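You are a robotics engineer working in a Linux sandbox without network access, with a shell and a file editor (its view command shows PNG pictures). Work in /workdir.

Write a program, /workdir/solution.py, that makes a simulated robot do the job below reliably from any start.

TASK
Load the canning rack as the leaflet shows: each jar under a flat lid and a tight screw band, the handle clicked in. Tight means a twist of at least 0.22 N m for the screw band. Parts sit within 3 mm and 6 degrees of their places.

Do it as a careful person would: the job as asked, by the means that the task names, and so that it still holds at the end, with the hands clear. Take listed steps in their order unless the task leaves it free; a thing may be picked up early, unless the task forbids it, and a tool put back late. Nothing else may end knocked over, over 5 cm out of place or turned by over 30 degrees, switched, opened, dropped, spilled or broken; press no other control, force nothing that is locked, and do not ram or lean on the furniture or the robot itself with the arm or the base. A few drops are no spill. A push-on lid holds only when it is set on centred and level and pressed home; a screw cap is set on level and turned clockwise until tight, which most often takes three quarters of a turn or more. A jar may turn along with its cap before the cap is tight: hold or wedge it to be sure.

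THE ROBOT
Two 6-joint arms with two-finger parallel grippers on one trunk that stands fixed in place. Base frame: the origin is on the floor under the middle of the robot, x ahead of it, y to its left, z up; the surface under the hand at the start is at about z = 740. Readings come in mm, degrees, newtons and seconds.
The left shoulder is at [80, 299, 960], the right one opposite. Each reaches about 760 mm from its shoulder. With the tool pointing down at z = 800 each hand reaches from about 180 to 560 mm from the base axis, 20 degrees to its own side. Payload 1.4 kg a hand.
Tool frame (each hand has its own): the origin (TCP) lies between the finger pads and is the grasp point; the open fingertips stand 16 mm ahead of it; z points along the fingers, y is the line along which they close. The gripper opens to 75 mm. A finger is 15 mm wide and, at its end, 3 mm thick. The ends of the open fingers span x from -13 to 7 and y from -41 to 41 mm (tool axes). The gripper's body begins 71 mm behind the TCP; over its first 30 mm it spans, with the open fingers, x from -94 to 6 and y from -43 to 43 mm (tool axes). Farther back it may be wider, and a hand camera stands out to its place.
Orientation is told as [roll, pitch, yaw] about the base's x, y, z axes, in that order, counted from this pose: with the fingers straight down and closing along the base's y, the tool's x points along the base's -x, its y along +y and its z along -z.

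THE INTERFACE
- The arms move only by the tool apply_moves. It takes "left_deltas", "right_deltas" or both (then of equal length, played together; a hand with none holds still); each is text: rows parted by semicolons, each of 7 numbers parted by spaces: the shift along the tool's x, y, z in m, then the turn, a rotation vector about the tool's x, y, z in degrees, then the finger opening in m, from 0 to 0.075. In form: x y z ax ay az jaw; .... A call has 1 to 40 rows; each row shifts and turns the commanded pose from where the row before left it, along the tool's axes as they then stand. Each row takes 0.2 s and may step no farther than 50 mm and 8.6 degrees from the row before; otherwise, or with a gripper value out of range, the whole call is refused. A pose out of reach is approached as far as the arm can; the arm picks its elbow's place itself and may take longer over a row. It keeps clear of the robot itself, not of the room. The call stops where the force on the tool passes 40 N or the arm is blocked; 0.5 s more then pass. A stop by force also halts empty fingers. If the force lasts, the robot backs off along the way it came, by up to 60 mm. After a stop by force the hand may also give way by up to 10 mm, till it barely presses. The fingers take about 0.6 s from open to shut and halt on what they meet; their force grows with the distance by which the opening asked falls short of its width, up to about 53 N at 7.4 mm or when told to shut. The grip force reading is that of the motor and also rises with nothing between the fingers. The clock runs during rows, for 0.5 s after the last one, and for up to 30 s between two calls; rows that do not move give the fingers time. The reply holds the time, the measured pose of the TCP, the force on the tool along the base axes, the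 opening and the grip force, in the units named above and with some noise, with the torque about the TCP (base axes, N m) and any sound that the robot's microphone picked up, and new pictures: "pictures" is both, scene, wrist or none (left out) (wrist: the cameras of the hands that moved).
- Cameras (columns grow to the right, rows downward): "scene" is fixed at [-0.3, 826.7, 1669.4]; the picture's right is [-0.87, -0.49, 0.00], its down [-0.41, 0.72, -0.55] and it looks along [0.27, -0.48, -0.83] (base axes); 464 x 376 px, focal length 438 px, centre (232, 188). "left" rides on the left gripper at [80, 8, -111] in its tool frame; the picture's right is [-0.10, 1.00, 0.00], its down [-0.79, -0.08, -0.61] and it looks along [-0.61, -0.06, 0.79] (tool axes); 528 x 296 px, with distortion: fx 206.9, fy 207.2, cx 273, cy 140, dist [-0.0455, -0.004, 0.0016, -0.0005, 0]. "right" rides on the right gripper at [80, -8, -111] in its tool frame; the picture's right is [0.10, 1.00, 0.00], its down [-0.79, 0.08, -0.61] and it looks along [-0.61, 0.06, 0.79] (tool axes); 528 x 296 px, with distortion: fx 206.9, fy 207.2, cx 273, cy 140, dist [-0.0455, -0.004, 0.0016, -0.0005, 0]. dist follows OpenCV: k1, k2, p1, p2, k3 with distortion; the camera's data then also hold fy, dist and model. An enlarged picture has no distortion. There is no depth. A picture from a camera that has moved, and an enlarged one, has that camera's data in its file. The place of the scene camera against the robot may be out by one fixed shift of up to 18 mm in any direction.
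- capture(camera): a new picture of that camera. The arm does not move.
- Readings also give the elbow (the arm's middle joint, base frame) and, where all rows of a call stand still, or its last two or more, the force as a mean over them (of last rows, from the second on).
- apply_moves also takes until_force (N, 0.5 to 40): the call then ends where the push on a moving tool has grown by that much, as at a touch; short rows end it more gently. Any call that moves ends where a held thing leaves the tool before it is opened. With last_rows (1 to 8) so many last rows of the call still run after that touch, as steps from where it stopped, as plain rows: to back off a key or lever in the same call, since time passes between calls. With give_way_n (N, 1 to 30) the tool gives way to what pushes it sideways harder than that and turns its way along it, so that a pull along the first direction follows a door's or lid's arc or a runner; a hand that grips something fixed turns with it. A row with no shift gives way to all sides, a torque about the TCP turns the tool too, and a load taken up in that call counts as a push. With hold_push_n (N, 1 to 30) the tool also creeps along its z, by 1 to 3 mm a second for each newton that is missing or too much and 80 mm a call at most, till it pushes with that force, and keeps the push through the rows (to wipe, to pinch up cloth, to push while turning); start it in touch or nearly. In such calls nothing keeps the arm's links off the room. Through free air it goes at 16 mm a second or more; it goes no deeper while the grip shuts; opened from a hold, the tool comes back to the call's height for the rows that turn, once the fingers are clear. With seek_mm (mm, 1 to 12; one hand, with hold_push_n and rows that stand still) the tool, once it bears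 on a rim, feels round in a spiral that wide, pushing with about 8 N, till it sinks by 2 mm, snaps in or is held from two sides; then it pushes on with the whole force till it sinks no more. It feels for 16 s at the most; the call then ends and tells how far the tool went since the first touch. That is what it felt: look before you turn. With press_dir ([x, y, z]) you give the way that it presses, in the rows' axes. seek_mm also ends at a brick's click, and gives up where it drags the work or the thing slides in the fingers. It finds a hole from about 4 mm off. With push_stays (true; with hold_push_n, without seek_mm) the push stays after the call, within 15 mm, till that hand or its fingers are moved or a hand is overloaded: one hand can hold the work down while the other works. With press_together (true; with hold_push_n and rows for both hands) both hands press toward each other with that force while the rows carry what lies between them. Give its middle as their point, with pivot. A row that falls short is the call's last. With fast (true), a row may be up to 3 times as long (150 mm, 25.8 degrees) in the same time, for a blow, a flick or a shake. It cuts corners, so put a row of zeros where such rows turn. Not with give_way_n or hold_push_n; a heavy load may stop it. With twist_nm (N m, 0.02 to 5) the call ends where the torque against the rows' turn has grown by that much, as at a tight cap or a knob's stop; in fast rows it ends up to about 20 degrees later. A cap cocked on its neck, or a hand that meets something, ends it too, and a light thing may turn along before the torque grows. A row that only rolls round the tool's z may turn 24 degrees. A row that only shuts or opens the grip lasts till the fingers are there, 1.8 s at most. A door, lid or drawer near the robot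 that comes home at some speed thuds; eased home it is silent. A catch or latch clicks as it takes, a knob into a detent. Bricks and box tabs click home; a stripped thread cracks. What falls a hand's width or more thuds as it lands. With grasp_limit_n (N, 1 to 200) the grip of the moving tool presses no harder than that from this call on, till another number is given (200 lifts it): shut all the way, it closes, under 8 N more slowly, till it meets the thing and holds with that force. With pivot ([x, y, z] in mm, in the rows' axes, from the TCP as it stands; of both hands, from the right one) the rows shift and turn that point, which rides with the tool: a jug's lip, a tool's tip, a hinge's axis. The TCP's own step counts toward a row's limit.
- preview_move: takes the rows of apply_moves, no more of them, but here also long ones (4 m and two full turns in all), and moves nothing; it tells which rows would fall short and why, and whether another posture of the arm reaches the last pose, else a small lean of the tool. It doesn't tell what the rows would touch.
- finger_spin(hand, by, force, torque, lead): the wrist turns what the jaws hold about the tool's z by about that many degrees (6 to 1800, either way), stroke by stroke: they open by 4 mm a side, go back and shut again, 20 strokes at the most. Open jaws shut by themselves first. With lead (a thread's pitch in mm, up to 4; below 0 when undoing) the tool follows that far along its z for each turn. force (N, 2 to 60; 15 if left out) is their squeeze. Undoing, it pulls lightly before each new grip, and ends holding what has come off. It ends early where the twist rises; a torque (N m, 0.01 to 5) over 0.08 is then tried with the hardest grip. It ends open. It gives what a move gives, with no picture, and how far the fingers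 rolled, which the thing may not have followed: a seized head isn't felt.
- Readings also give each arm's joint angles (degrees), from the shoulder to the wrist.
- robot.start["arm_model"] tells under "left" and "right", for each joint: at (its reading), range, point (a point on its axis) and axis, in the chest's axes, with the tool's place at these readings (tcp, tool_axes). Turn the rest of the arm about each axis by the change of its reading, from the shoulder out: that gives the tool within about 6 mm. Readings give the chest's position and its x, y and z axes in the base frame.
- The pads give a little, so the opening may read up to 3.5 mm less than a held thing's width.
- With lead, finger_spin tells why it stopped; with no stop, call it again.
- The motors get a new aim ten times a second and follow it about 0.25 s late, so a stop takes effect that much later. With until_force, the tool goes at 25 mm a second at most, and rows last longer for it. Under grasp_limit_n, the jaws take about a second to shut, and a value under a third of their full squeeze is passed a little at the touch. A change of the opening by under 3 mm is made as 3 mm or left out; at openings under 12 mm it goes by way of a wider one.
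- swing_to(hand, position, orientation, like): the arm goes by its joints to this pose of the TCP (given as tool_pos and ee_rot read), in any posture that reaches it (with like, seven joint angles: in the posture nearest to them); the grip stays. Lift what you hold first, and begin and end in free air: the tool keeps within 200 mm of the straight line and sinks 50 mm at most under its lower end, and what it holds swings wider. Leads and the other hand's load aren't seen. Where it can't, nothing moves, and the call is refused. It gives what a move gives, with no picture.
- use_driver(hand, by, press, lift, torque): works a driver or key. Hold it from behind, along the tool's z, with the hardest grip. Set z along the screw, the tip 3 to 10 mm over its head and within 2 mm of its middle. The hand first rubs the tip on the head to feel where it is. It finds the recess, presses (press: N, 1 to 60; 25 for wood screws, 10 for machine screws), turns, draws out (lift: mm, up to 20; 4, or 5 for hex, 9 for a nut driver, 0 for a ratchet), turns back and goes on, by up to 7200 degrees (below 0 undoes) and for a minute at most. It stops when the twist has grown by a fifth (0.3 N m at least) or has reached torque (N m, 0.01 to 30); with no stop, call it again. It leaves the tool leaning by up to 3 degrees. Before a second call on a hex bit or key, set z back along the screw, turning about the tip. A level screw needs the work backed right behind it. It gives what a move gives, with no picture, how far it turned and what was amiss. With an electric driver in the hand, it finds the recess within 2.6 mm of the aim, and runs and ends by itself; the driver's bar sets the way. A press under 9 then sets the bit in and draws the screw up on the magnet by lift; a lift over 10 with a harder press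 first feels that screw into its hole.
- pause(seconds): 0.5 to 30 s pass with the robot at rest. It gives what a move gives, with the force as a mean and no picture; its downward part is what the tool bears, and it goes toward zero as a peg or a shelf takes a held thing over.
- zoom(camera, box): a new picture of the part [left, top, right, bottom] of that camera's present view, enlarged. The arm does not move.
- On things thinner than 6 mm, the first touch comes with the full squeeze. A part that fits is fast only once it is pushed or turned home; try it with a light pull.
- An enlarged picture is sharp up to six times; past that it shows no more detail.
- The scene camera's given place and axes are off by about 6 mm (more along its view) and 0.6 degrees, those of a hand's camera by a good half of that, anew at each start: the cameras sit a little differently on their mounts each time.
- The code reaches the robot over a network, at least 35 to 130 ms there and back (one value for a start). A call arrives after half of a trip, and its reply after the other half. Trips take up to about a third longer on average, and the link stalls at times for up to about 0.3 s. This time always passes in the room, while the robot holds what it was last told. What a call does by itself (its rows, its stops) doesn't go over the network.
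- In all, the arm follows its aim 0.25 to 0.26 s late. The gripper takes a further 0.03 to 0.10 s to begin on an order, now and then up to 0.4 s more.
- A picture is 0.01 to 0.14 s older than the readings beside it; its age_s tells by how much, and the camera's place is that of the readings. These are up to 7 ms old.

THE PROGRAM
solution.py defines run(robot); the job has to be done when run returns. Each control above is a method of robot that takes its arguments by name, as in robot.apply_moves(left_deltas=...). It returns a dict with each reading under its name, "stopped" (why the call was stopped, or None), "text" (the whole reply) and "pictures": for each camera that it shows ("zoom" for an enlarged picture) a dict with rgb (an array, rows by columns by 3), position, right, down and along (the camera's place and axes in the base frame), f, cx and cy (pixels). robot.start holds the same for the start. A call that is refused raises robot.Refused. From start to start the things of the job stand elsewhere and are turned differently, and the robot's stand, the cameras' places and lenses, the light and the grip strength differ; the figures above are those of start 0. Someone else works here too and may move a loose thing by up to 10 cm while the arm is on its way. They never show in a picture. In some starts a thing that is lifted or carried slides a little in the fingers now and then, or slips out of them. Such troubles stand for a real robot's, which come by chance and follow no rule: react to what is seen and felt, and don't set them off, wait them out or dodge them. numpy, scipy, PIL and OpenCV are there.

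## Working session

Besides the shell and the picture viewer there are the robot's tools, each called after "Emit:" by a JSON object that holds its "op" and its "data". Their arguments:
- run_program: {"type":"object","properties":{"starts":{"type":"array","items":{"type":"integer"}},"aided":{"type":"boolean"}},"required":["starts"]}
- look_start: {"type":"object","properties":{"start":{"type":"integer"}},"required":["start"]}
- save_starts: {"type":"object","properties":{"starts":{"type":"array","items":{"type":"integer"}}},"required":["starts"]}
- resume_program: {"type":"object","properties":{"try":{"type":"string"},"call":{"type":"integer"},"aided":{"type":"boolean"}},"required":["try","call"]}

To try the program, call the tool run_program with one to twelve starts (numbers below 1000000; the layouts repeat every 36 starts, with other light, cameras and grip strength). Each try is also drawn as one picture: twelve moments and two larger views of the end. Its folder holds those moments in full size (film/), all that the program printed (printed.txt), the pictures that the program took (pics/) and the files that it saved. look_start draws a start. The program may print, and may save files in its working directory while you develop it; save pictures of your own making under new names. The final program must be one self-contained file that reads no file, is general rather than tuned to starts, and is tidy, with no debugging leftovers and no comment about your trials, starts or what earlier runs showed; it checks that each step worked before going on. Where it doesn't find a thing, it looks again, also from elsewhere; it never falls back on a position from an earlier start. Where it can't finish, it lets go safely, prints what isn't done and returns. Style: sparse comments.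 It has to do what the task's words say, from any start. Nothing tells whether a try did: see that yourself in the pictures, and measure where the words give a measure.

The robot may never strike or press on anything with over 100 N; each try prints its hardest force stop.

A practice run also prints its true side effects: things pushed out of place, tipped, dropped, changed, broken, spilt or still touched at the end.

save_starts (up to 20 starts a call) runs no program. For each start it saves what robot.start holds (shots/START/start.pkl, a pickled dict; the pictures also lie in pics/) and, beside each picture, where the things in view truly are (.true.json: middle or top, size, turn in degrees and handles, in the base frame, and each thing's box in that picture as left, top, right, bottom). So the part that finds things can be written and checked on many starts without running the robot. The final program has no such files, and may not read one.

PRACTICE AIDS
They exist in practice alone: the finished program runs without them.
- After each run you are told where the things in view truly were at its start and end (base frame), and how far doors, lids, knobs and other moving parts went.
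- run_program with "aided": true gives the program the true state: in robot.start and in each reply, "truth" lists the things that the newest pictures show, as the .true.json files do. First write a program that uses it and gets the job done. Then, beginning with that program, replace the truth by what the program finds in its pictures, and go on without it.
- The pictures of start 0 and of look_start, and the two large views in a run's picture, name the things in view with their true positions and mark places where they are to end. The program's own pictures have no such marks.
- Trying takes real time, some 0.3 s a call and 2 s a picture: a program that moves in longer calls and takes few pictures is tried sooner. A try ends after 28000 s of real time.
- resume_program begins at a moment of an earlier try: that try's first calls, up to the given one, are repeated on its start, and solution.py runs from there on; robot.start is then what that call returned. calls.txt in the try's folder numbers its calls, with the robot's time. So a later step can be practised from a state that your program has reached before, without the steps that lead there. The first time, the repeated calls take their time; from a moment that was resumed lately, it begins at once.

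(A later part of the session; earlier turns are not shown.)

```bash
cd /workdir/dev; cat m_arm.py m_dev.py
```

```text
# ---------------------------------------------------------------- the arms

class Failed(Exception):
    """A step did not work."""


FINGER_EDGE = np.array([[-26.7, 37.5, -11], [-6.4, 37.5, 15], [5, 37.5, 15.5], [6, 40, 15], [6, 42.7, 0], [6, 44.8, -12]])
# Outer points of a finger, y counted from its pad; and of the gripper's body and wrist
FINGER = np.array([[6, 3, 15.5], [-6, 3, 15.5], [6, 5, 0], [-18, 4, 0], [6, 9, -16], [-33, 6, -18],
                   [6, 16, -36], [-50, 10, -38], [6, 22, -58], [-25, 22, -58], [-70, 14, -60]])
BODY = np.array([[x, y, -71] for x in (6, -27, -60, -94) for y in (-45, -15, 15, 45)]
                + [[x, y, -130] for x in (-9, -79) for y in (-35, 35)])
STAND_CORNER = np.array([176.0, 470.0, 858.0])


class Arm:
    """One arm: a model of where it truly is, and moves that allow for its soft, sticky joints."""

    STIFFNESS = np.radians([80.0, 80, 80, 10, 10, 10])
    # degrees by which a joint trails its command: unloaded, and per N m as it sinks and as it lifts
    FRICTION = np.array([[0.3, 0.25, 0.3, 0.6, 0.5, 0.45], [0, 0.075, 0.09, 0.3, 0.3, 0], [0, 0.135, 0.15, 0.35, 0.3, 0]])
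    BREAKAWAY = np.array([0.15, 0.4, 0.3, 0.05, 0.22, 0.2])
    PLAY = np.array([0.25, 0.8, 0.8, 0.07, 0.05, 0.05])
    # joint offsets, flex, play, shift of the tool, turn of the camera, shift and lean of the whole
    PRIOR = np.r_[np.zeros(6), -0.04, -0.05, -0.05, -0.58, -0.66, -0.2, -0.125, 0, 0, 0, -0.02, -0.05, np.zeros(11)]
    SPREAD = np.r_[1, 1.5, 1.5, 3, 3, 3, 0.01, 0.04, 0.04, 0.2, 0.2, 0.01, 0.035, 0.01, 0.01, 0.02, 0.02, 0.03,
                   1, 1, 1, 0.35, 0.35, 0.35, 20, 20, 20, 0.5, 0.7]

    def __init__(self, robot, hand):
        self.robot, self.hand, self.side = robot, hand, SIDE[hand]
        self.base = np.array([60.0, 300.0 * self.side, 960.0])
        self.model = self.PRIOR.copy()
        self.load, self.held, self.snapped = 0.0, np.zeros((0, 3)), False
        self.take(robot.start)
        self.command, self.jaw = self.read, min(self.width, 75.0)
        picture = robot.start["pictures"][hand]
        self.mount = self.read[1].T @ (np.array(picture["position"]) - self.read[0])
        self.mount_axes = self.read[1].T @ np.array([picture[k] for k in ("right", "down", "along")]).T
        self.lens = View(picture, self.mount, self.mount_axes)

    def take(self, reply):
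        self.reply = reply
        angles = Rotation.from_euler("xyz", reply[self.hand + "_ee_rot"], degrees=True)
        self.read = np.array(reply[self.hand + "_tool_pos"], float), angles.as_matrix() @ DOWN
        self.q, self.width = inverse(self.side, *self.read), reply[self.hand + "_grip_width"]
        self.snapped |= any(sound in reply.get("text", "") for sound in ("snap", "click"))

    def lead(self):
        return inverse(self.side, *self.command) - self.q

    def state(self):
        """The joints' readings and the motors' torques."""
        return self.q, weight_torques(self.side, self.q) + self.STIFFNESS * self.lead()

    def slack(self, torques, model):
        """By how much the joints truly stand off their readings."""
        return model[:6] + model[6:12] * torques + model[12:18] * np.tanh(torques / self.PLAY)

    def pose(self, state=None, model=None):
        q, torques = state or self.state()
        m = self.model if model is None else model
        p, axes = forward(self.side, q + self.slack(torques, m))
        lean = rx(m[27]) @ ry(m[28])
        return self.base + m[24:27] + lean @ (p + axes @ m[18:21] - self.base), lean @ axes

    def point(self, offset):
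        p, axes = self.pose()
        return p + axes @ offset

    def camera(self, state=None, model=None):
        m = self.model if model is None else model
        p, axes = self.pose(state, m)
        # the mount is known against the fingertips, so the camera's own turn goes about them
        turn, tips = rot(m[21:24]), np.array([0, 0, 12.0])
        return p + axes @ (tips + turn @ (self.mount - tips)), axes @ turn @ self.mount_axes

    def joints(self, p, axes):
        """The true joint angles that give the tool this pose."""
        m = self.model
        lean = (rx(m[27]) @ ry(m[28])).T
        return inverse(self.side, self.base + lean @ (p - axes @ m[18:21] - self.base - m[24:27]), lean @ axes)

    def reaches(self, p, axes, margin=3.0):
        """Whether the joints allow a pose, and the hand keeps clear of the robot there."""
        q = self.joints(p, axes) - self.model[:6]
        within = (q > Q_LOW + margin).all() and (q < Q_HIGH - margin).all() and 35 + 2.5 * margin < q[2] < 153 - 2.5 * margin
        nearest = 172 + margin + np.clip(185 * axes[:, 2] @ polar(1, self.heading(p)), -25, 100)
        return bool(within and self.distance(p) > nearest and (p[0] > 350 or self.stand_gap([forward(self.side, q)]) > margin))

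    def stand_gap(self, poses):
        """The least distance between the hand, in any of these poses, and the robot's stand."""
        local = np.concatenate(self.shape(68.0))
        points = np.array([p + local @ axes.T for p, axes in poses])
        return (points * [1, self.side, 1] - STAND_CORNER).max(-1).min()

    def sees(self, p, axes, target):
        """Whether the camera has a clear view past the robot's stand."""
        edge = target - [28, 0, 0]
        sight = p + axes @ self.mount - edge
        crossing = edge + sight * (STAND_CORNER[2] - edge[2]) / sight[2]
        return (crossing * [1, self.side, 1] - STAND_CORNER)[:2].max() > -8

    def heading(self, p):
        return bearing(p - self.base)

    def distance(self, p):
        return float(flat(p[:2] - self.base[:2]))

    def drawn_in(self, p, axes, limit=1000.0):
        """The position, moved toward or away from the arm's base till it is in reach."""
        radius, heading = min(self.distance(p), limit), self.heading(p)
        radii = sorted(radius + np.arange(-300, 150, 5.0), key=lambda r: abs(r - radius))
        places = (at_height(self.base, p[2]) + polar(r, heading) for r in radii if r > 100)
        return next((place for place in places if self.reaches(place, axes)), p)

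    def shape(self, opening):
        """Points on the fingers, and on the body and camera, in the tool's axes."""
        finger = FINGER + [0, opening / 2, 0]
        camera = self.mount + np.array(list(itertools.product((-21, 0, 21), (-21, 21), (-25, 0)))) @ self.mount_axes.T
        return np.r_[finger, finger * [1, -1, 1]], np.r_[BODY, camera]

    def picture(self, box=None):
        if box is None:
            return self.robot.capture(camera=self.hand)["pictures"][self.hand]
        return self.robot.zoom(camera=self.hand, box=[int(v) for v in box])["pictures"]["zoom"]

    def look(self, *clouds):
        """A view without the hand's own parts; enlarged round some points if there are any."""
        box = None
        if clouds:
            pixels = self.lens.placed(*self.camera()).project(np.concatenate(clouds))
            size = np.array(self.lens.rgb.shape[1::-1])
            low, high = np.clip(pixels.min(0), 0, size - 30), np.clip(pixels.max(0), 30, size)
            box = [*low, *np.maximum(high, low + 30)]
        return self.blinded(View(self.picture(box), *self.camera()))

    def blinded(self, view):
        p, axes = self.pose()
        pad = np.array([[6, -1, 17], [-8, -1, 17], [-72, -1, -62], [6, -1, -20]])
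        finger = np.r_[pad, FINGER + [0.5, 1.5, 0.5]] + [0, self.width / 2, 0]
        parts = [finger[finger[:, 2] > -17], finger[finger[:, 2] < -15]]
        parts += [part * [1, -1, 1] for part in parts] + [np.r_[BODY, [[6, 66, -55], [6, -66, -55]]]]
        return view.without(*(p + part @ axes.T for part in parts))

    def find_fingers(self):
        """Measures where the camera sits against the open fingers."""
        view = View(self.picture([175, 85, 375, 175]), self.mount, self.mount_axes)
        points, tangents = along_line(FINGER_EDGE, 6)
        edges = np.r_[points, points * [1, -1, 1]], np.r_[tangents, tangents * [-1, 1, -1]]
        shifts = lattice(1.2, 12, 12, 12)
        shift = shifts[contrast(view, edges, shifts, np.eye(3), [-1, 0, 0], 0.6).argmax()]
        shift, _, share = fit_edges(view, edges, shift, np.eye(3), [5, 5, 5, 0.01, 0.01], (1, 0, 0))
        if share > 0.7:
            self.mount = self.mount - shift
        return share > 0.7

    def sighting(self, view, rack, ids, pixels):
        """Holes seen, weighted so that no view counts for more than the arm's model can be trusted."""
        holes = rack_holes(rack)[ids]
        nudged = [view.placed(view.p + v[:3], rot(v[3:]) @ view.axes).project(holes) - view.project(holes)
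                  for v in np.diag([0.4, 0.4, 0.4, 0.08, 0.08, 0.08])]
        slopes = np.reshape(nudged, (6, -1))
        noise = 0.25 + 0.15 * view.scale(holes.mean(0))
        weights = np.linalg.inv(np.linalg.cholesky(slopes.T @ slopes + noise ** 2 * np.eye(2 * len(ids))))
        return view, self.state(), ids, pixels, weights

    def calibrate(self, sightings, rack, rack_known):
        """Fits the model, and the rack's pose unless it is known, to holes seen from several postures."""
        q = inverse(self.side, self.base + [330, 0, -100], DOWN)
        nominal = q, weight_torques(self.side, q)

        def misfit(x):
            model = self.PRIOR + x[:-3] * self.SPREAD
            holes = rack_holes(rack + x[-3:])
            out = [weights @ (view.placed(*self.camera(state, model)).project(holes[ids]) - pixels).ravel()
                   for view, state, ids, pixels, weights in sightings]
            anchor = x[-3:] / 0.3 if rack_known else (self.pose(nominal, model)[0] - forward(self.side, q)[0]) / 6
            return np.r_[np.concatenate(out), x[:-3], anchor]

        fit = least_squares(misfit, np.r_[(self.model - self.PRIOR) / self.SPREAD, 0, 0, 0], method="lm")
        self.model = self.PRIOR + fit.x[:-3] * self.SPREAD
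        return rack + fit.x[-3:], np.sqrt(np.mean(fit.fun ** 2))

    def send(self, aims, wait=3):
        """Plays joint aims as rows of tool steps, then stands still for some rows."""
        p, axes = self.command
        rows = []
        for aim in aims:
            goal, goal_axes = forward(self.side, np.clip(aim, Q_LOW + 0.3, Q_HIGH - 0.3))
            turn = rotvec(axes.T @ goal_axes)
            n = int(max(np.linalg.norm(goal - p) / 49, np.linalg.norm(turn) / 8.5)) + 1
            shift = (goal - p) / n
            for _ in range(n):
                p = p + shift
                rows.append((np.r_[axes.T @ shift / 1000, turn / n], p, axes @ rot(turn / n)))
                axes = rows[-1][2]
        rows += [(np.zeros(6), p, axes)] * wait
        for k in range(0, len(rows), 40):
            part = rows[k:k + 40]
            text = ";".join(" ".join(f"{v:.6f}" for v in (*r[0], self.jaw / 1000)) for r in part)
            reply = self.robot.apply_moves(**{self.hand + "_deltas": text}, pictures="none")
            self.take(reply)
            self.command = part[-1][1:]
            if reply["stopped"] or "out of reach" in reply["text"]:
                self.resync()
                if reply["stopped"] or k + 40 < len(rows):
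                    raise Failed(f"the {self.hand} arm stopped: {reply['stopped'] or 'out of reach'}")

    def anchor(self):
        """Sets the commanded pose outright, as rows near the arm's limits can shift it unannounced."""
        p, axes = self.command
        angles = Rotation.from_matrix(axes @ DOWN).as_euler("xyz", degrees=True)
        try:
            self.take(self.robot.swing_to(hand=self.hand, position=p.tolist(), orientation=angles.tolist(),
                                          like=self.reply[self.hand + "_joint angles"]))
        except self.robot.Refused:
            pass

    def resync(self):
        """Commands the pose that the arm has, after a move that was cut short."""
        self.command = forward(self.side, self.q + self.sag(self.q))
        self.anchor()

    def sag(self, q, force=(0, 0, 0), moment=(0, 0, 0)):
        return wrench_torques(self.side, q, self.load * UP + force, moment) / self.STIFFNESS

    def push(self, force):
        """A downward push, cut to what the arm can give without taking itself to be blocked."""
        give = forward(self.side, self.q + wrench_torques(self.side, self.q, -UP) / self.STIFFNESS)[0] - self.read[0]
        return -min(force, 68 / np.linalg.norm(give)) * UP

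    def drag(self, q, way):
        weight = weight_torques(self.side, q)
        return way * (self.FRICTION[0] + np.abs(weight) * np.where(way * weight > 0, self.FRICTION[2], self.FRICTION[1]))

    def follow(self, poses, wait=3, force=(0, 0, 0), moment=(0, 0, 0)):
        """Goes through true poses while pushing and twisting as told."""
        last = self.q + self.slack(self.state()[1], self.model)
        way, aims = np.clip((self.lead() - self.sag(self.q)) / self.drag(self.q, 1), -1, 1), []
        for p, axes in poses:
            true = self.joints(p, axes)
            q = true - self.model[:6]
            way = np.clip(way + (true - last) / 0.15, -1, 1)
            lead = self.drag(q, way) + self.sag(q, force, moment)
            aims.append(true - self.slack(weight_torques(self.side, q) + self.STIFFNESS * lead, self.model) + lead)
            last = true
        self.send(aims, wait)

    def line(self, start, end, step=30.0, turn=7.0):
        """Poses from start to end, on a way that curves round the arm's base."""
        ends = []
        for p, axes in (start, end):
            angles = Rotation.from_matrix(rz(-self.heading(p)) @ axes @ DOWN).as_euler("ZYX", degrees=True)
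            ends.append(np.r_[self.distance(p), self.heading(p), p[2], angles])
        change = ends[1] - ends[0]
        n = int(max(np.linalg.norm(end[0] - start[0]) / step, np.linalg.norm(change[3:] + [change[1], 0, 0]) / turn)) + 1
        return [(at_height(self.base, z) + polar(r, heading), rz(heading + yaw) @ ry(pitch) @ rx(roll) @ DOWN)
                for r, heading, z, yaw, pitch, roll in np.linspace(*ends, n + 1)[1:]]

    def move(self, p, axes=None, step=30.0, wait=3, force=(0, 0, 0)):
        here = self.pose()
        self.follow(self.line(here, (p, here[1] if axes is None else axes), step), wait, force)

    def rise(self, height, step=15.0, wait=0):
        p, axes = self.pose()
        self.move(self.drawn_in(p + height * UP, axes), step=step, wait=wait)

    def slopes(self, offset):
        """How far a point that rides with the tool goes for a degree of each joint."""
        origins, axes = chain(self.side, self.q)[:2]
        return np.radians(np.cross(axes, self.read[0] + self.read[1] @ offset - origins)).T

    def trim(self, target, offset, within, level, tries=5):
        """Nudges a riding point to the target with short pulses, which beat the joints' sticking."""
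        extra = np.zeros((2, 6))
        for count in range(tries + 1):
            slopes, step, error = self.slopes(offset), np.zeros(6), target - self.point(offset)
            step[[1, 3, 4]] = np.clip(np.linalg.solve(slopes[:, [1, 3, 4]], error), -2.5, 2.5)
            sizes = np.abs(step) * np.linalg.norm(slopes, axis=0)
            if flat(sizes[3:5]) < within and sizes[1] < level or count == tries:
                return count < tries
            step[sizes < [0, level, 0, 0.55 * within, 0.55 * within, 0]] = 0
            way, start, sag = np.sign(step), self.q, self.sag(self.q)
            sense = (way > 0).astype(int), np.arange(6)
            pulse = self.drag(start, way) + way * (self.BREAKAWAY + extra[sense]) + step / [1, 1, 1, 0.72, 0.65, 1]
            self.send([start + sag + pulse] * 2 + [start + sag + 0.8 * step], 0)
            extra[sense] = np.clip(extra[sense] + 0.6 * way * (step - self.q + start), -0.4, 0.8)

    def settle(self, target, offset, axes, within=1.0, level=2.5, step=12.0):
        """Takes a point that rides with the tool to the target, as closely as asked."""
        for _ in range(2):
            self.move(target - axes @ offset, axes, step, 2)
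            if np.linalg.norm(target - self.point(offset)) < 8:
                break
        return self.trim(target, offset, within, level)

    def arc(self, offset):
        """The way of a riding point, for each millimetre of height, when the shoulder alone turns."""
        slope = self.slopes(offset)[:, 1]
        return slope / slope[2]

    def lower(self, offset, z, press):
        """Sinks by the shoulder alone, so that the other joints stay stuck where they were trimmed."""
        step = np.zeros(6)
        step[1] = max(self.point(offset)[2] - z, 1.0) / -self.slopes(offset)[2, 1]
        start = self.q + self.drag(self.q, np.sign(step))
        self.send([start + t * step + self.sag(self.q, -t * press * UP) for t in (0.4, 0.7, 1.0)], 1)

    def land(self, target, offset, axes, height, within, press):
        """Sets a riding point down on the target from some height; gives how far off it has come to rest."""
        self.move(target + height * UP - axes @ offset, axes, 15.0, 2)
        self.trim(target + height * self.arc(offset), offset, within, 0.45 * height, 6)
        self.lower(offset, target[2] - 1, press)
        return self.point(offset) - target

    def wiggle(self, swing, press):
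        """Stirs with the wrist while pressing down."""
        start = self.q + self.sag(self.q, -press * UP) + [0, 1, 0, 0, 0, 0]
        self.send([start + swing * np.array([0, 0, 0, a, b, 0]) for a, b in ((1, 0), (0, 1), (-1, 0), (0, -1), (0, 0))], 0)

    def grip(self, opening):
        self.jaw = opening
        self.send([], 1)




import pickle, time, traceback
class Logged:
    def __init__(self, robot):
        self._r = robot; self.start = robot.start; self.Refused = robot.Refused; self._n = 0; self.note = None; self.clock = 0; self.truth = []
        self._f = open('log.pkl', 'wb'); self._put('start', {}, robot.start)
    def _put(self, name, kw, r):
        d = dict(r); d['wall'] = time.time(); d['cpu'] = time.process_time(); d['note'] = self.note; self.note = None; d['pictures'] = {c: {k: v for k, v in p.items() if k != 'rgb'} for c, p in (r.get('pictures') or {}).items()}
        self.clock = r.get('clock', self.clock)
        if r.get('pictures'): self.truth = r.get('truth') or []
        pickle.dump((self._n, name, kw, d), self._f); self._f.flush()
    def __getattr__(self, name):
        fn = getattr(self._r, name)
        def call(**kw):
            self._n += 1
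            if self._n > 1700: raise SystemExit('call budget')
            try: r = fn(**kw)
            except self.Refused as e:
                LOG.write(f"{self._n} !! refused {name} {e}\n"); self._put(name, kw, dict(text=str(e))); raise
            self._put(name, kw, r)
            extra = [l for l in r.get('text', '').splitlines() if not l.startswith(('left_', 'right_', 'clock', 'chest', 'left joints', 'right joints', 'head pan', 'stops so far'))]
            if name not in ('zoom', 'capture', 'preview_move') and (r.get('stopped') or extra): LOG.write(f"{self._n} !! {name} {r.get('stopped')} {extra}\n")
            return r
        return call
LOG = open('notes.txt', 'w', buffering=1); STATES = open('states.pkl', 'wb')
def fmt(v):
    if isinstance(v, (float, np.floating)): return f'{v:.2f}'
    if isinstance(v, np.ndarray): return '[' + ' '.join(f'{x:.{2 if np.abs(v).max() < 1.5 else 1}f}' for x in v.ravel()) + ']'
    if isinstance(v, (list, tuple)): return '(' + ' '.join(map(fmt, v)) + ')'
    return str(v)
def _log(self, *a):
    r = self.left.robot; LOG.write(f'{r._n} {r.clock:.0f}s ' + ' '.join(map(fmt, a)) + '\n')
def _true(self, name, near):
    c = [t for t in self.left.robot.truth if name in t['name']]
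    if not c: return None
    t = min(c, key=lambda t: flat(np.array(t['centre']) - near)); return [int(v) for v in t['centre'] + [t['yaw'], t['tilt']]]
def _peek(self, near):
    if not AIDED: return ''
    self.left.picture([200, 20, 340, 160]); j, b, r = _true(self, 'jelly', near), _true(self, 'band', near), _true(self, 'rack', near)
    return 'jar', j, 'band', b, 'rel', j and b and wrap(b[3] - j[3]), 'rack', r
def _save(self):
    strip = lambda a: {k: v for k, v in a.__dict__.items() if k not in ("robot", "lens", "reply")}
    d = {k: v for k, v in self.__dict__.items() if k not in ('left', 'right', 'working', 'things', 'hold', 'misses')}
    pickle.dump((self.left.robot._n, dict(job=d, things=[t.__dict__ for t in self.things], working=self.working.hand, left=strip(self.left), right=strip(self.right))), STATES); STATES.flush()
def _load(self, st):
    self.__dict__.update(st['job']); self.things = [Thing(**t) for t in st['things']]; self.working = getattr(self, st['working'])
    self.left.__dict__.update(st['left']); self.right.__dict__.update(st['right'])
Table.log, Table.peek, Table.true, Table.save, Table.restore = _log, _peek, _true, _save, _load
_look = Arm.look
def _look_logged(self, *c):
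    self.robot.note = dict(camera=self.camera(), pose=self.pose(), width=self.width); return _look(self, *c)
Arm.look = _look_logged
AIDED = False
def begin(robot):
    global AIDED
    AIDED = 'truth' in robot.start
    if len(robot.start.get('pictures') or {}) < 3:
        robot.start = dict(robot.start, pictures={h: robot.capture(camera=h)['pictures'][h] for h in ('left', 'right')})
    return Job(Logged(robot))
def guarded(job, f, *a):
    job.save(); job.log('==', f.__name__, *[x for x in a if isinstance(x, (int, str))])
    try: f(*a); return True
    except Exception as e:
        job.log('EXC', traceback.format_exc() if not isinstance(e, Failed) else e); print(f.__name__, a, repr(e)); return False
```

```bash
cd /workdir; ls runs | tail -13; for d in runs/034_start*; do echo $d; grep -E " land | rod |socket|pick left handle| hold .*-1[0-9][0-9]|push " $d/notes.txt | cut -c1-150 | head -14; done
```

```text
032_start8
034_start32
034_start33
034_start34
034_start35
034_start39
034_start52
034_start53
034_start54
034_start62
034_start65
034_start66
034_start74
runs/034_start32
720 1078s pick left handle [553.0 402.9 911.0] (11.80 11.65 20)
729 1089s socket [-0.55 -0.20 0.00]
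732 1092s rod 19.96 [-0.3 3.3 0.0] 0.92 True
740 1103s land [0.00 0.00 0.00] [0.48 0.59 -1.37] -14.18
742 1106s push 7 [-4.9 2.7 -22.4] False
743 1107s push 11 [-4.0 2.5 -22.6] False
744 1108s push 14 [-1.0 1.7 -23.1] True
runs/034_start33
runs/034_start34
896 1262s pick left handle [568.2 359.5 912.1] (20.00 6.66 30)
906 1273s socket False
910 1275s socket [-1.5 0.3 0.0]
913 1278s rod 29.74 [-5.5 2.5 0.0] 0.79 False
917 1283s land [0.00 0.00 0.00] [2.7 1.1 3.0] 3.51
923 1291s land [0.00 0.00 0.00] [0.5 1.4 2.9] 3.36
932 1302s land [-2.2 0.0 0.0] [-3.1 -0.7 2.6] 3.72
940 1312s land [2.2 0.0 0.0] [2.0 0.1 2.7] 3.40
949 1324s land [0.0 -2.2 0.0] [0.3 -2.2 2.8] 3.54
958 1335s land [0.0 2.2 0.0] [-0.4 1.7 2.6] 3.37
964 1343s land [-2.2 -2.2 0.0] [-1.7 -0.6 2.6] 3.18
973 1354s land [-2.2 2.2 0.0] [-1.9 4.3 2.9] 3.70
982 1365s land [2.2 -2.2 0.0] [4.1 -1.7 2.4] 3.53
989 1374s land [2.2 2.2 0.0] [2.5 3.0 2.5] 3.25
runs/034_start35
1121 1532s pick left handle [627.5 401.9 911.4] (33.25 10.31 41)
1129 1541s socket False
1133 1543s socket [-1.5 0.0 0.0]
1136 1546s rod 41.08 [2.3 1.4 -0.0] 0.94 False
1145 1558s land [0.00 0.00 0.00] [1.25 0.10 1.15] 1.98
1151 1566s land [0.00 0.00 0.00] [-1.8 0.1 -5.0] -20.93
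1153 1568s push 7 [-6.5 2.6 -21.0] False
1154 1570s push 11 [1.7 0.7 -20.1] False
1155 1571s push 14 [2.5 0.8 -20.6] False
1156 1573s push 17 [4.3 0.3 -20.4] True
runs/034_start39
704 1038s pick left handle [484.6 454.2 912.1] (0.00 20.38 10)
712 1048s socket [-0.64 0.06 -0.00]
715 1049s rod 10.08 [-3.9 1.7 -0.0] 0.99 True
719 1056s land [0.00 0.00 0.00] [1.03 -0.54 0.82] 0.77
724 1062s land [0.00 0.00 0.00] [0.49 0.09 0.98] 0.74
732 1072s land [-2.2 0.0 0.0] [-2.8 0.3 0.8] -9.91
734 1075s push 7 [-6.9 1.9 -22.0] False
735 1076s push 11 [-6.3 2.9 -22.0] False
736 1078s push 14 [-6.2 1.5 -22.3] False
737 1079s push 17 [-4.4 1.3 -22.7] True
runs/034_start52
955 1369s pick left handle [594.8 388.3 910.9] (20.00 9.38 30)
963 1378s socket [-0.16 -0.08 0.00]
966 1381s rod 30.38 [1.37 -0.26 -0.00] 0.95 False
974 1392s land [0.00 0.00 0.00] [-2.3 0.5 -2.4] -22.27
976 1395s push 7 [-8.9 2.3 -23.2] False
977 1396s push 11 [-7.9 1.5 -23.5] False
978 1398s push 14 [-8.6 1.6 -24.0] False
979 1399s push 17 [-2.7 -0.4 -24.8] True
runs/034_start53
774 1110s pick left handle [513.6 509.9 911.2] (15.00 24.73 25)
782 1120s socket [-0.08 0.10 0.00]
785 1122s rod 25.05 [0.74 -1.01 0.00] 0.94 True
789 1128s land [0.00 0.00 0.00] [0.9 -0.6 1.5] 2.01
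795 1136s land [0.00 0.00 0.00] [0.9 -0.4 1.5] 2.16
804 1147s land [-2.2 0.0 0.0] [-1.6 0.2 0.0] -11.04
806 1150s push 7 [-6.1 0.3 -21.0] False
807 1151s push 11 [2.5 -0.9 -20.3] False
808 1152s push 14 [5.4 -1.3 -20.2] False
809 1154s push 17 [5.1 -1.2 -20.4] True
runs/034_start54
856 1206s pick left handle [610.9 459.4 911.0] (25.21 16.24 34)
865 1216s socket [0.11 -0.20 0.00]
868 1219s rod 34.21 [4.1 2.2 0.0] 0.77 False
876 1230s land [0.00 0.00 0.00] [-3.0 1.2 -0.9] -0.79
883 1238s land [0.00 0.00 0.00] [-0.6 -0.1 -4.8] -23.34
885 1241s push 7 [-7.0 1.2 -23.1] False
886 1242s push 11 [-7.2 -0.0 -23.5] False
887 1244s push 14 [-7.4 0.0 -24.1] False
888 1245s push 17 [-6.9 0.1 -24.0] False
889 1246s push 21 [1.4 -1.1 -26.6] True
runs/034_start62
815 1216s pick left handle [607.9 346.8 911.3] (20.59 4.85 30)
824 1227s socket [0.08 -1.09 0.00]
827 1230s rod 30.41 [-2.3 0.0 -0.0] 0.77 False
831 1236s land [0.00 0.00 0.00] [0.4 -0.9 2.2] 2.66
838 1245s land [0.00 0.00 0.00] [0.5 -0.2 2.3] 2.43
844 1254s land [-2.2 0.0 0.0] [-3.7 0.0 1.1] -16.65
846 1256s push 7 [-9.0 3.7 -20.5] False
847 1258s push 11 [-8.4 2.1 -20.1] False
848 1259s push 14 [-8.5 1.7 -20.8] False
849 1260s push 17 [0.9 -1.4 -21.3] True
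runs/034_start65
828 1217s pick left handle [459.1 461.2 911.1] (0.00 21.74 10)
836 1227s socket [-0.08 -0.05 -0.00]
839 1229s rod 10.18 [1.14 -0.01 -0.00] 0.92 True
848 1242s land [0.00 0.00 0.00] [0.69 -0.25 0.80] 0.63
857 1253s land [0.00 0.00 0.00] [-0.39 0.15 -0.59] -8.44
859 1256s push 7 [-2.3 0.9 -21.8] False
860 1258s push 11 [-2.0 0.7 -21.9] False
861 1259s push 14 [-1.7 0.9 -21.8] False
862 1261s push 17 [-0.6 0.5 -22.8] True
runs/034_start66
906 1344s pick left handle [627.6 372.8 911.5] (28.00 7.32 38)
915 1355s socket False
919 1357s socket [0.16 0.66 0.00]
922 1360s rod 37.77 [-4.4 1.7 -0.0] 0.87 False
929 1370s land [0.00 0.00 0.00] [0.44 0.50 0.71] 1.30
938 1382s land [0.00 0.00 0.00] [-2.2 1.0 -4.0] -21.24
940 1385s push 7 [-6.2 4.8 -21.6] False
941 1387s push 11 [-4.5 4.8 -21.3] False
942 1388s push 14 [-4.9 5.4 -21.5] False
943 1390s push 17 [5.4 2.1 -22.5] True
runs/034_start74
948 1342s pick left handle [603.8 460.4 911.5] (25.09 16.40 34)
956 1351s socket False
960 1352s socket [-0.25 -0.20 0.00]
963 1355s rod 33.91 [-2.6 0.8 -0.0] 0.88 False
972 1367s land [0.00 0.00 0.00] [2.1 1.4 2.3] 2.61
978 1375s land [0.00 0.00 0.00] [0.7 1.2 2.2] 2.74
985 1384s land [-2.2 0.0 0.0] [-3.9 1.5 -2.5] -19.78
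987 1387s push 7 [-9.5 1.3 -19.9] False
988 1388s push 11 [-8.4 1.3 -20.3] False
989 1390s push 14 [2.3 -1.1 -21.3] True
```

```bash
cd /workdir; grep -nE "TROUBLE|draw nearer|identify band|scan|pick " runs/034_start33/notes.txt | cut -c1-260 | tail -40; echo; grep -nE "TROUBLE|draw nearer|pick .* band|put down" runs/034_start52/notes.txt | cut -c1-200
```

```text
274:   identify band [359.0 23.6 765.3] [-1.0 -1.6 4.3] share 0.99/0.5 lean [-1.16 0.04 0.00]
275:426 576s pick left band [359.0 23.6 765.3] (2.25 -57.49 10)
288:   identify band [470.2 357.4 830.0] [1.20 -0.79 -0.30] share 0.94/0.5 lean [0.15 -0.11 0.00]
292:   identify band [470.3 357.3 827.2] [0.05 -0.16 -0.27] share 0.97/0.5 lean [0.27 0.04 0.00]
296:   identify band [470.4 356.6 825.0] [0.09 -0.69 -0.26] share 0.95/0.5 lean [0.26 -0.01 0.00]
300:   identify band [471.7 355.7 824.8] [1.30 -0.81 -0.22] share 0.95/0.5 lean [0.15 -0.09 0.00]
315:   identify band [472.7 359.6 823.6] [1.0 3.9 -1.2] share 0.95/0.5 lean [0.18 -0.68 0.00]
320:   identify band [706.9 -145.9 755.1] [7.5 -1.0 -5.9] share 1.00/0.5 lean [-0.09 0.07 0.00]
321:496 688s pick right band [706.9 -145.9 755.1] (39.75 13.63 46)
328:   identify band [494.8 23.8 765.0] [0.43 1.50 1.00] share 1.00/0.5 lean [-0.68 -0.14 0.00]
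329:514 719s pick left band [494.8 23.8 765.0] (9.77 -32.60 15)
342:   identify band [391.9 206.9 830.4] [1.6 -1.3 -1.4] share 0.96/0.5 lean [-0.24 0.13 0.00]
346:   identify band [392.4 206.0 827.9] [0.52 -0.94 0.05] share 0.96/0.5 lean [-0.32 0.11 0.00]
350:   identify band [392.1 205.5 825.5] [-0.31 -0.50 -0.14] share 0.90/0.5 lean [-0.37 0.16 0.00]
354:   identify band [394.3 206.1 825.3] [2.2 0.6 -0.2] share 0.95/0.5 lean [-0.19 0.06 0.00]
364:   identify band [395.8 206.8 824.4] [1.48 0.72 -0.86] share 0.87/0.5 lean [0.48 -0.54 0.00]
368:572 813s scan ((band [675.5 63.9 761.0] 0.36))
370:575 816s scan ((band [675.4 59.1 761.0] 0.44))
372:578 818s scan ((band [675.4 59.1 761.0] 0.44))
374:581 822s scan ((band [675.4 59.1 761.0] 0.44))
377:586 830s scan ((band [675.4 59.1 761.0] 0.44) (band [663.6 -28.1 761.0] 0.32))
379:589 833s scan ((band [675.4 59.1 761.0] 0.44) (band [663.6 -28.1 761.0] 0.32))
381:592 836s scan ((band [675.4 59.1 761.0] 0.44) (band [663.6 -28.1 761.0] 0.32) (band [465.5 -239.4 761.0] 0.36))
384:   identify band [690.4 55.2 755.4] [15.0 -3.9 -5.6] share 0.54/0.5 lean [1.3 17.2 0.0]
386:   identify band [673.7 61.5 760.5] [-16.7 6.3 5.1] share 0.99/0.5 lean [0.4 13.9 0.9]
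387:600 849s TROUBLE a band is out of reach
390:   identify band [673.8 61.4 760.8] [-16.5 6.2 5.5] share 1.00/0.5 lean [0.4 13.9 0.9]
391:605 854s TROUBLE a band is out of reach
394:   identify band [673.2 60.4 760.7] [-17.2 5.2 5.3] share 1.00/0.5 lean [0.1 13.9 -1.0]
395:610 859s TROUBLE a band is out of reach
398:   identify band [674.5 62.1 761.0] [-15.8 6.9 5.6] share 1.00/0.5 lean [0.1 13.8 -1.0]
399:615 865s TROUBLE a band is out of reach
402:   identify band [673.7 61.0 760.5] [-16.7 5.9 5.1] share 1.00/0.5 lean [0.1 13.9 -1.0]
403:620 870s TROUBLE a band is out of reach
406:   identify band [673.8 61.3 760.8] [-16.5 6.2 5.4] share 1.00/0.5 lean [0.3 13.8 0.9]
407:625 876s TROUBLE a band is out of reach
410:   identify band [674.0 61.7 761.1] [-16.4 6.5 5.7] share 1.00/0.5 lean [0.1 13.8 -1.0]
411:630 881s TROUBLE a band is out of reach
414:   identify band [673.6 60.9 761.0] [-16.7 5.7 5.6] share 1.00/0.5 lean [0.3 13.8 0.9]
415:635 886s TROUBLE a band is out of reach

141:233 302s put down jar [385.7 397.9 824.0] [-0.9 -1.4 -3.4]
169:287 370s TROUBLE the left arm stopped: stopped in row 1 (left hand): the held thing left the tool; the commanded pose is now the measured one
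234:378 486s put down lid [366.0 -22.0 772.6] [0.10 0.59 0.56]
250:401 518s pick left band [537.9 -86.3 763.1] (30.61 -38.53 38)
298:483 638s pick left band [445.4 -154.8 763.3] (28.74 -49.17 30)
343:558 753s pick left band [455.0 20.9 763.0] (4.50 -64.62 10)
385:626 865s pick right band [564.1 -171.6 764.9] (10.00 14.32 20)
389:635 878s put down band [408.1 -66.6 764.0] [-1.3 0.7 2.9]
393:643 892s pick left band [401.5 -68.4 763.6] (5.00 -46.54 15)
431:708 998s pick right band [710.0 -148.2 754.8] (42.82 13.44 46)
435:717 1012s put down band [401.5 -68.4 764.0] [1.7 0.1 -1.3]
439:725 1026s pick left band [399.0 -69.1 763.1] (12.10 -92.02 15)
510:830 1174s draw nearer right [670.1 -26.1 761.7]
514:839 1196s draw nearer right [652.4 -48.1 764.6]
518:848 1207s draw nearer right [637.9 -69.3 764.7]
522:858 1220s draw nearer right [624.2 -88.0 764.4]
526:868 1232s pick right band [609.3 -106.8 764.5] (43.58 19.08 25)
530:879 1248s put down band [408.1 -66.6 764.0] [-1.23 0.98 -0.40]
534:887 1262s pick left band [401.8 -68.2 763.4] (5.00 -46.51 15)
```

```bash
cd /workdir/dev; cat ed.py; python3 - <<'E'
import re,glob,numpy as np
rows=[]
for f in glob.glob('../runs/03[0-4]_start*/notes.txt'):
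    for l in open(f):
        m=re.match(r'\s+identify (\w+) \[(.*?)\] \[(.*?)\] share ([\d.]+)/([\d.]+)',l)
        if m:
            off=np.array(m[3].split(),float); s=float(m[4]); n=float(m[5]); o=np.hypot(*off[:2])
            if s>n and s<=n+0.02*np.clip(o-6,0,10) and n==0.5: rows.append((f[8:-10],m[1],round(o,1),s))
print(rows)
E
```

```text
def sub(fn, old, new, count=1):
    s=open(fn).read(); assert s.count(old)==count, (fn, old[:60], s.count(old)); open(fn,'w').write(s.replace(old,new))
def between(fn, a, b, new):
    s=open(fn).read(); assert s.count(a)==1,(a,s.count(a)); i=s.index(a); j=s.index(b,i); open(fn,'w').write(s[:i]+new+s[j:])
[('034_start33', 'band', np.float64(15.5), 0.54), ('031_start29', 'lid', np.float64(24.8), 0.53), ('031_start29', 'lid', np.float64(22.2), 0.53), ('031_start29', 'lid', np.float64(24.9), 0.52), ('031_start29', 'lid', np.float64(32.7), 0.55), ('031_start29', 'lid', np.float64(20.7), 0.53), ('031_start29', 'lid', np.float64(20.3), 0.56), ('031_start29', 'lid', np.float64(19.5), 0.56), ('031_start29', 'lid', np.float64(19.4), 0.58), ('031_start29', 'lid', np.float64(19.4), 0.57), ('031_start29', 'lid', np.float64(38.0), 0.57), ('031_start29', 'lid', np.float64(17.7), 0.58), ('034_start35', 'band', np.float64(18.4), 0.62)]
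```

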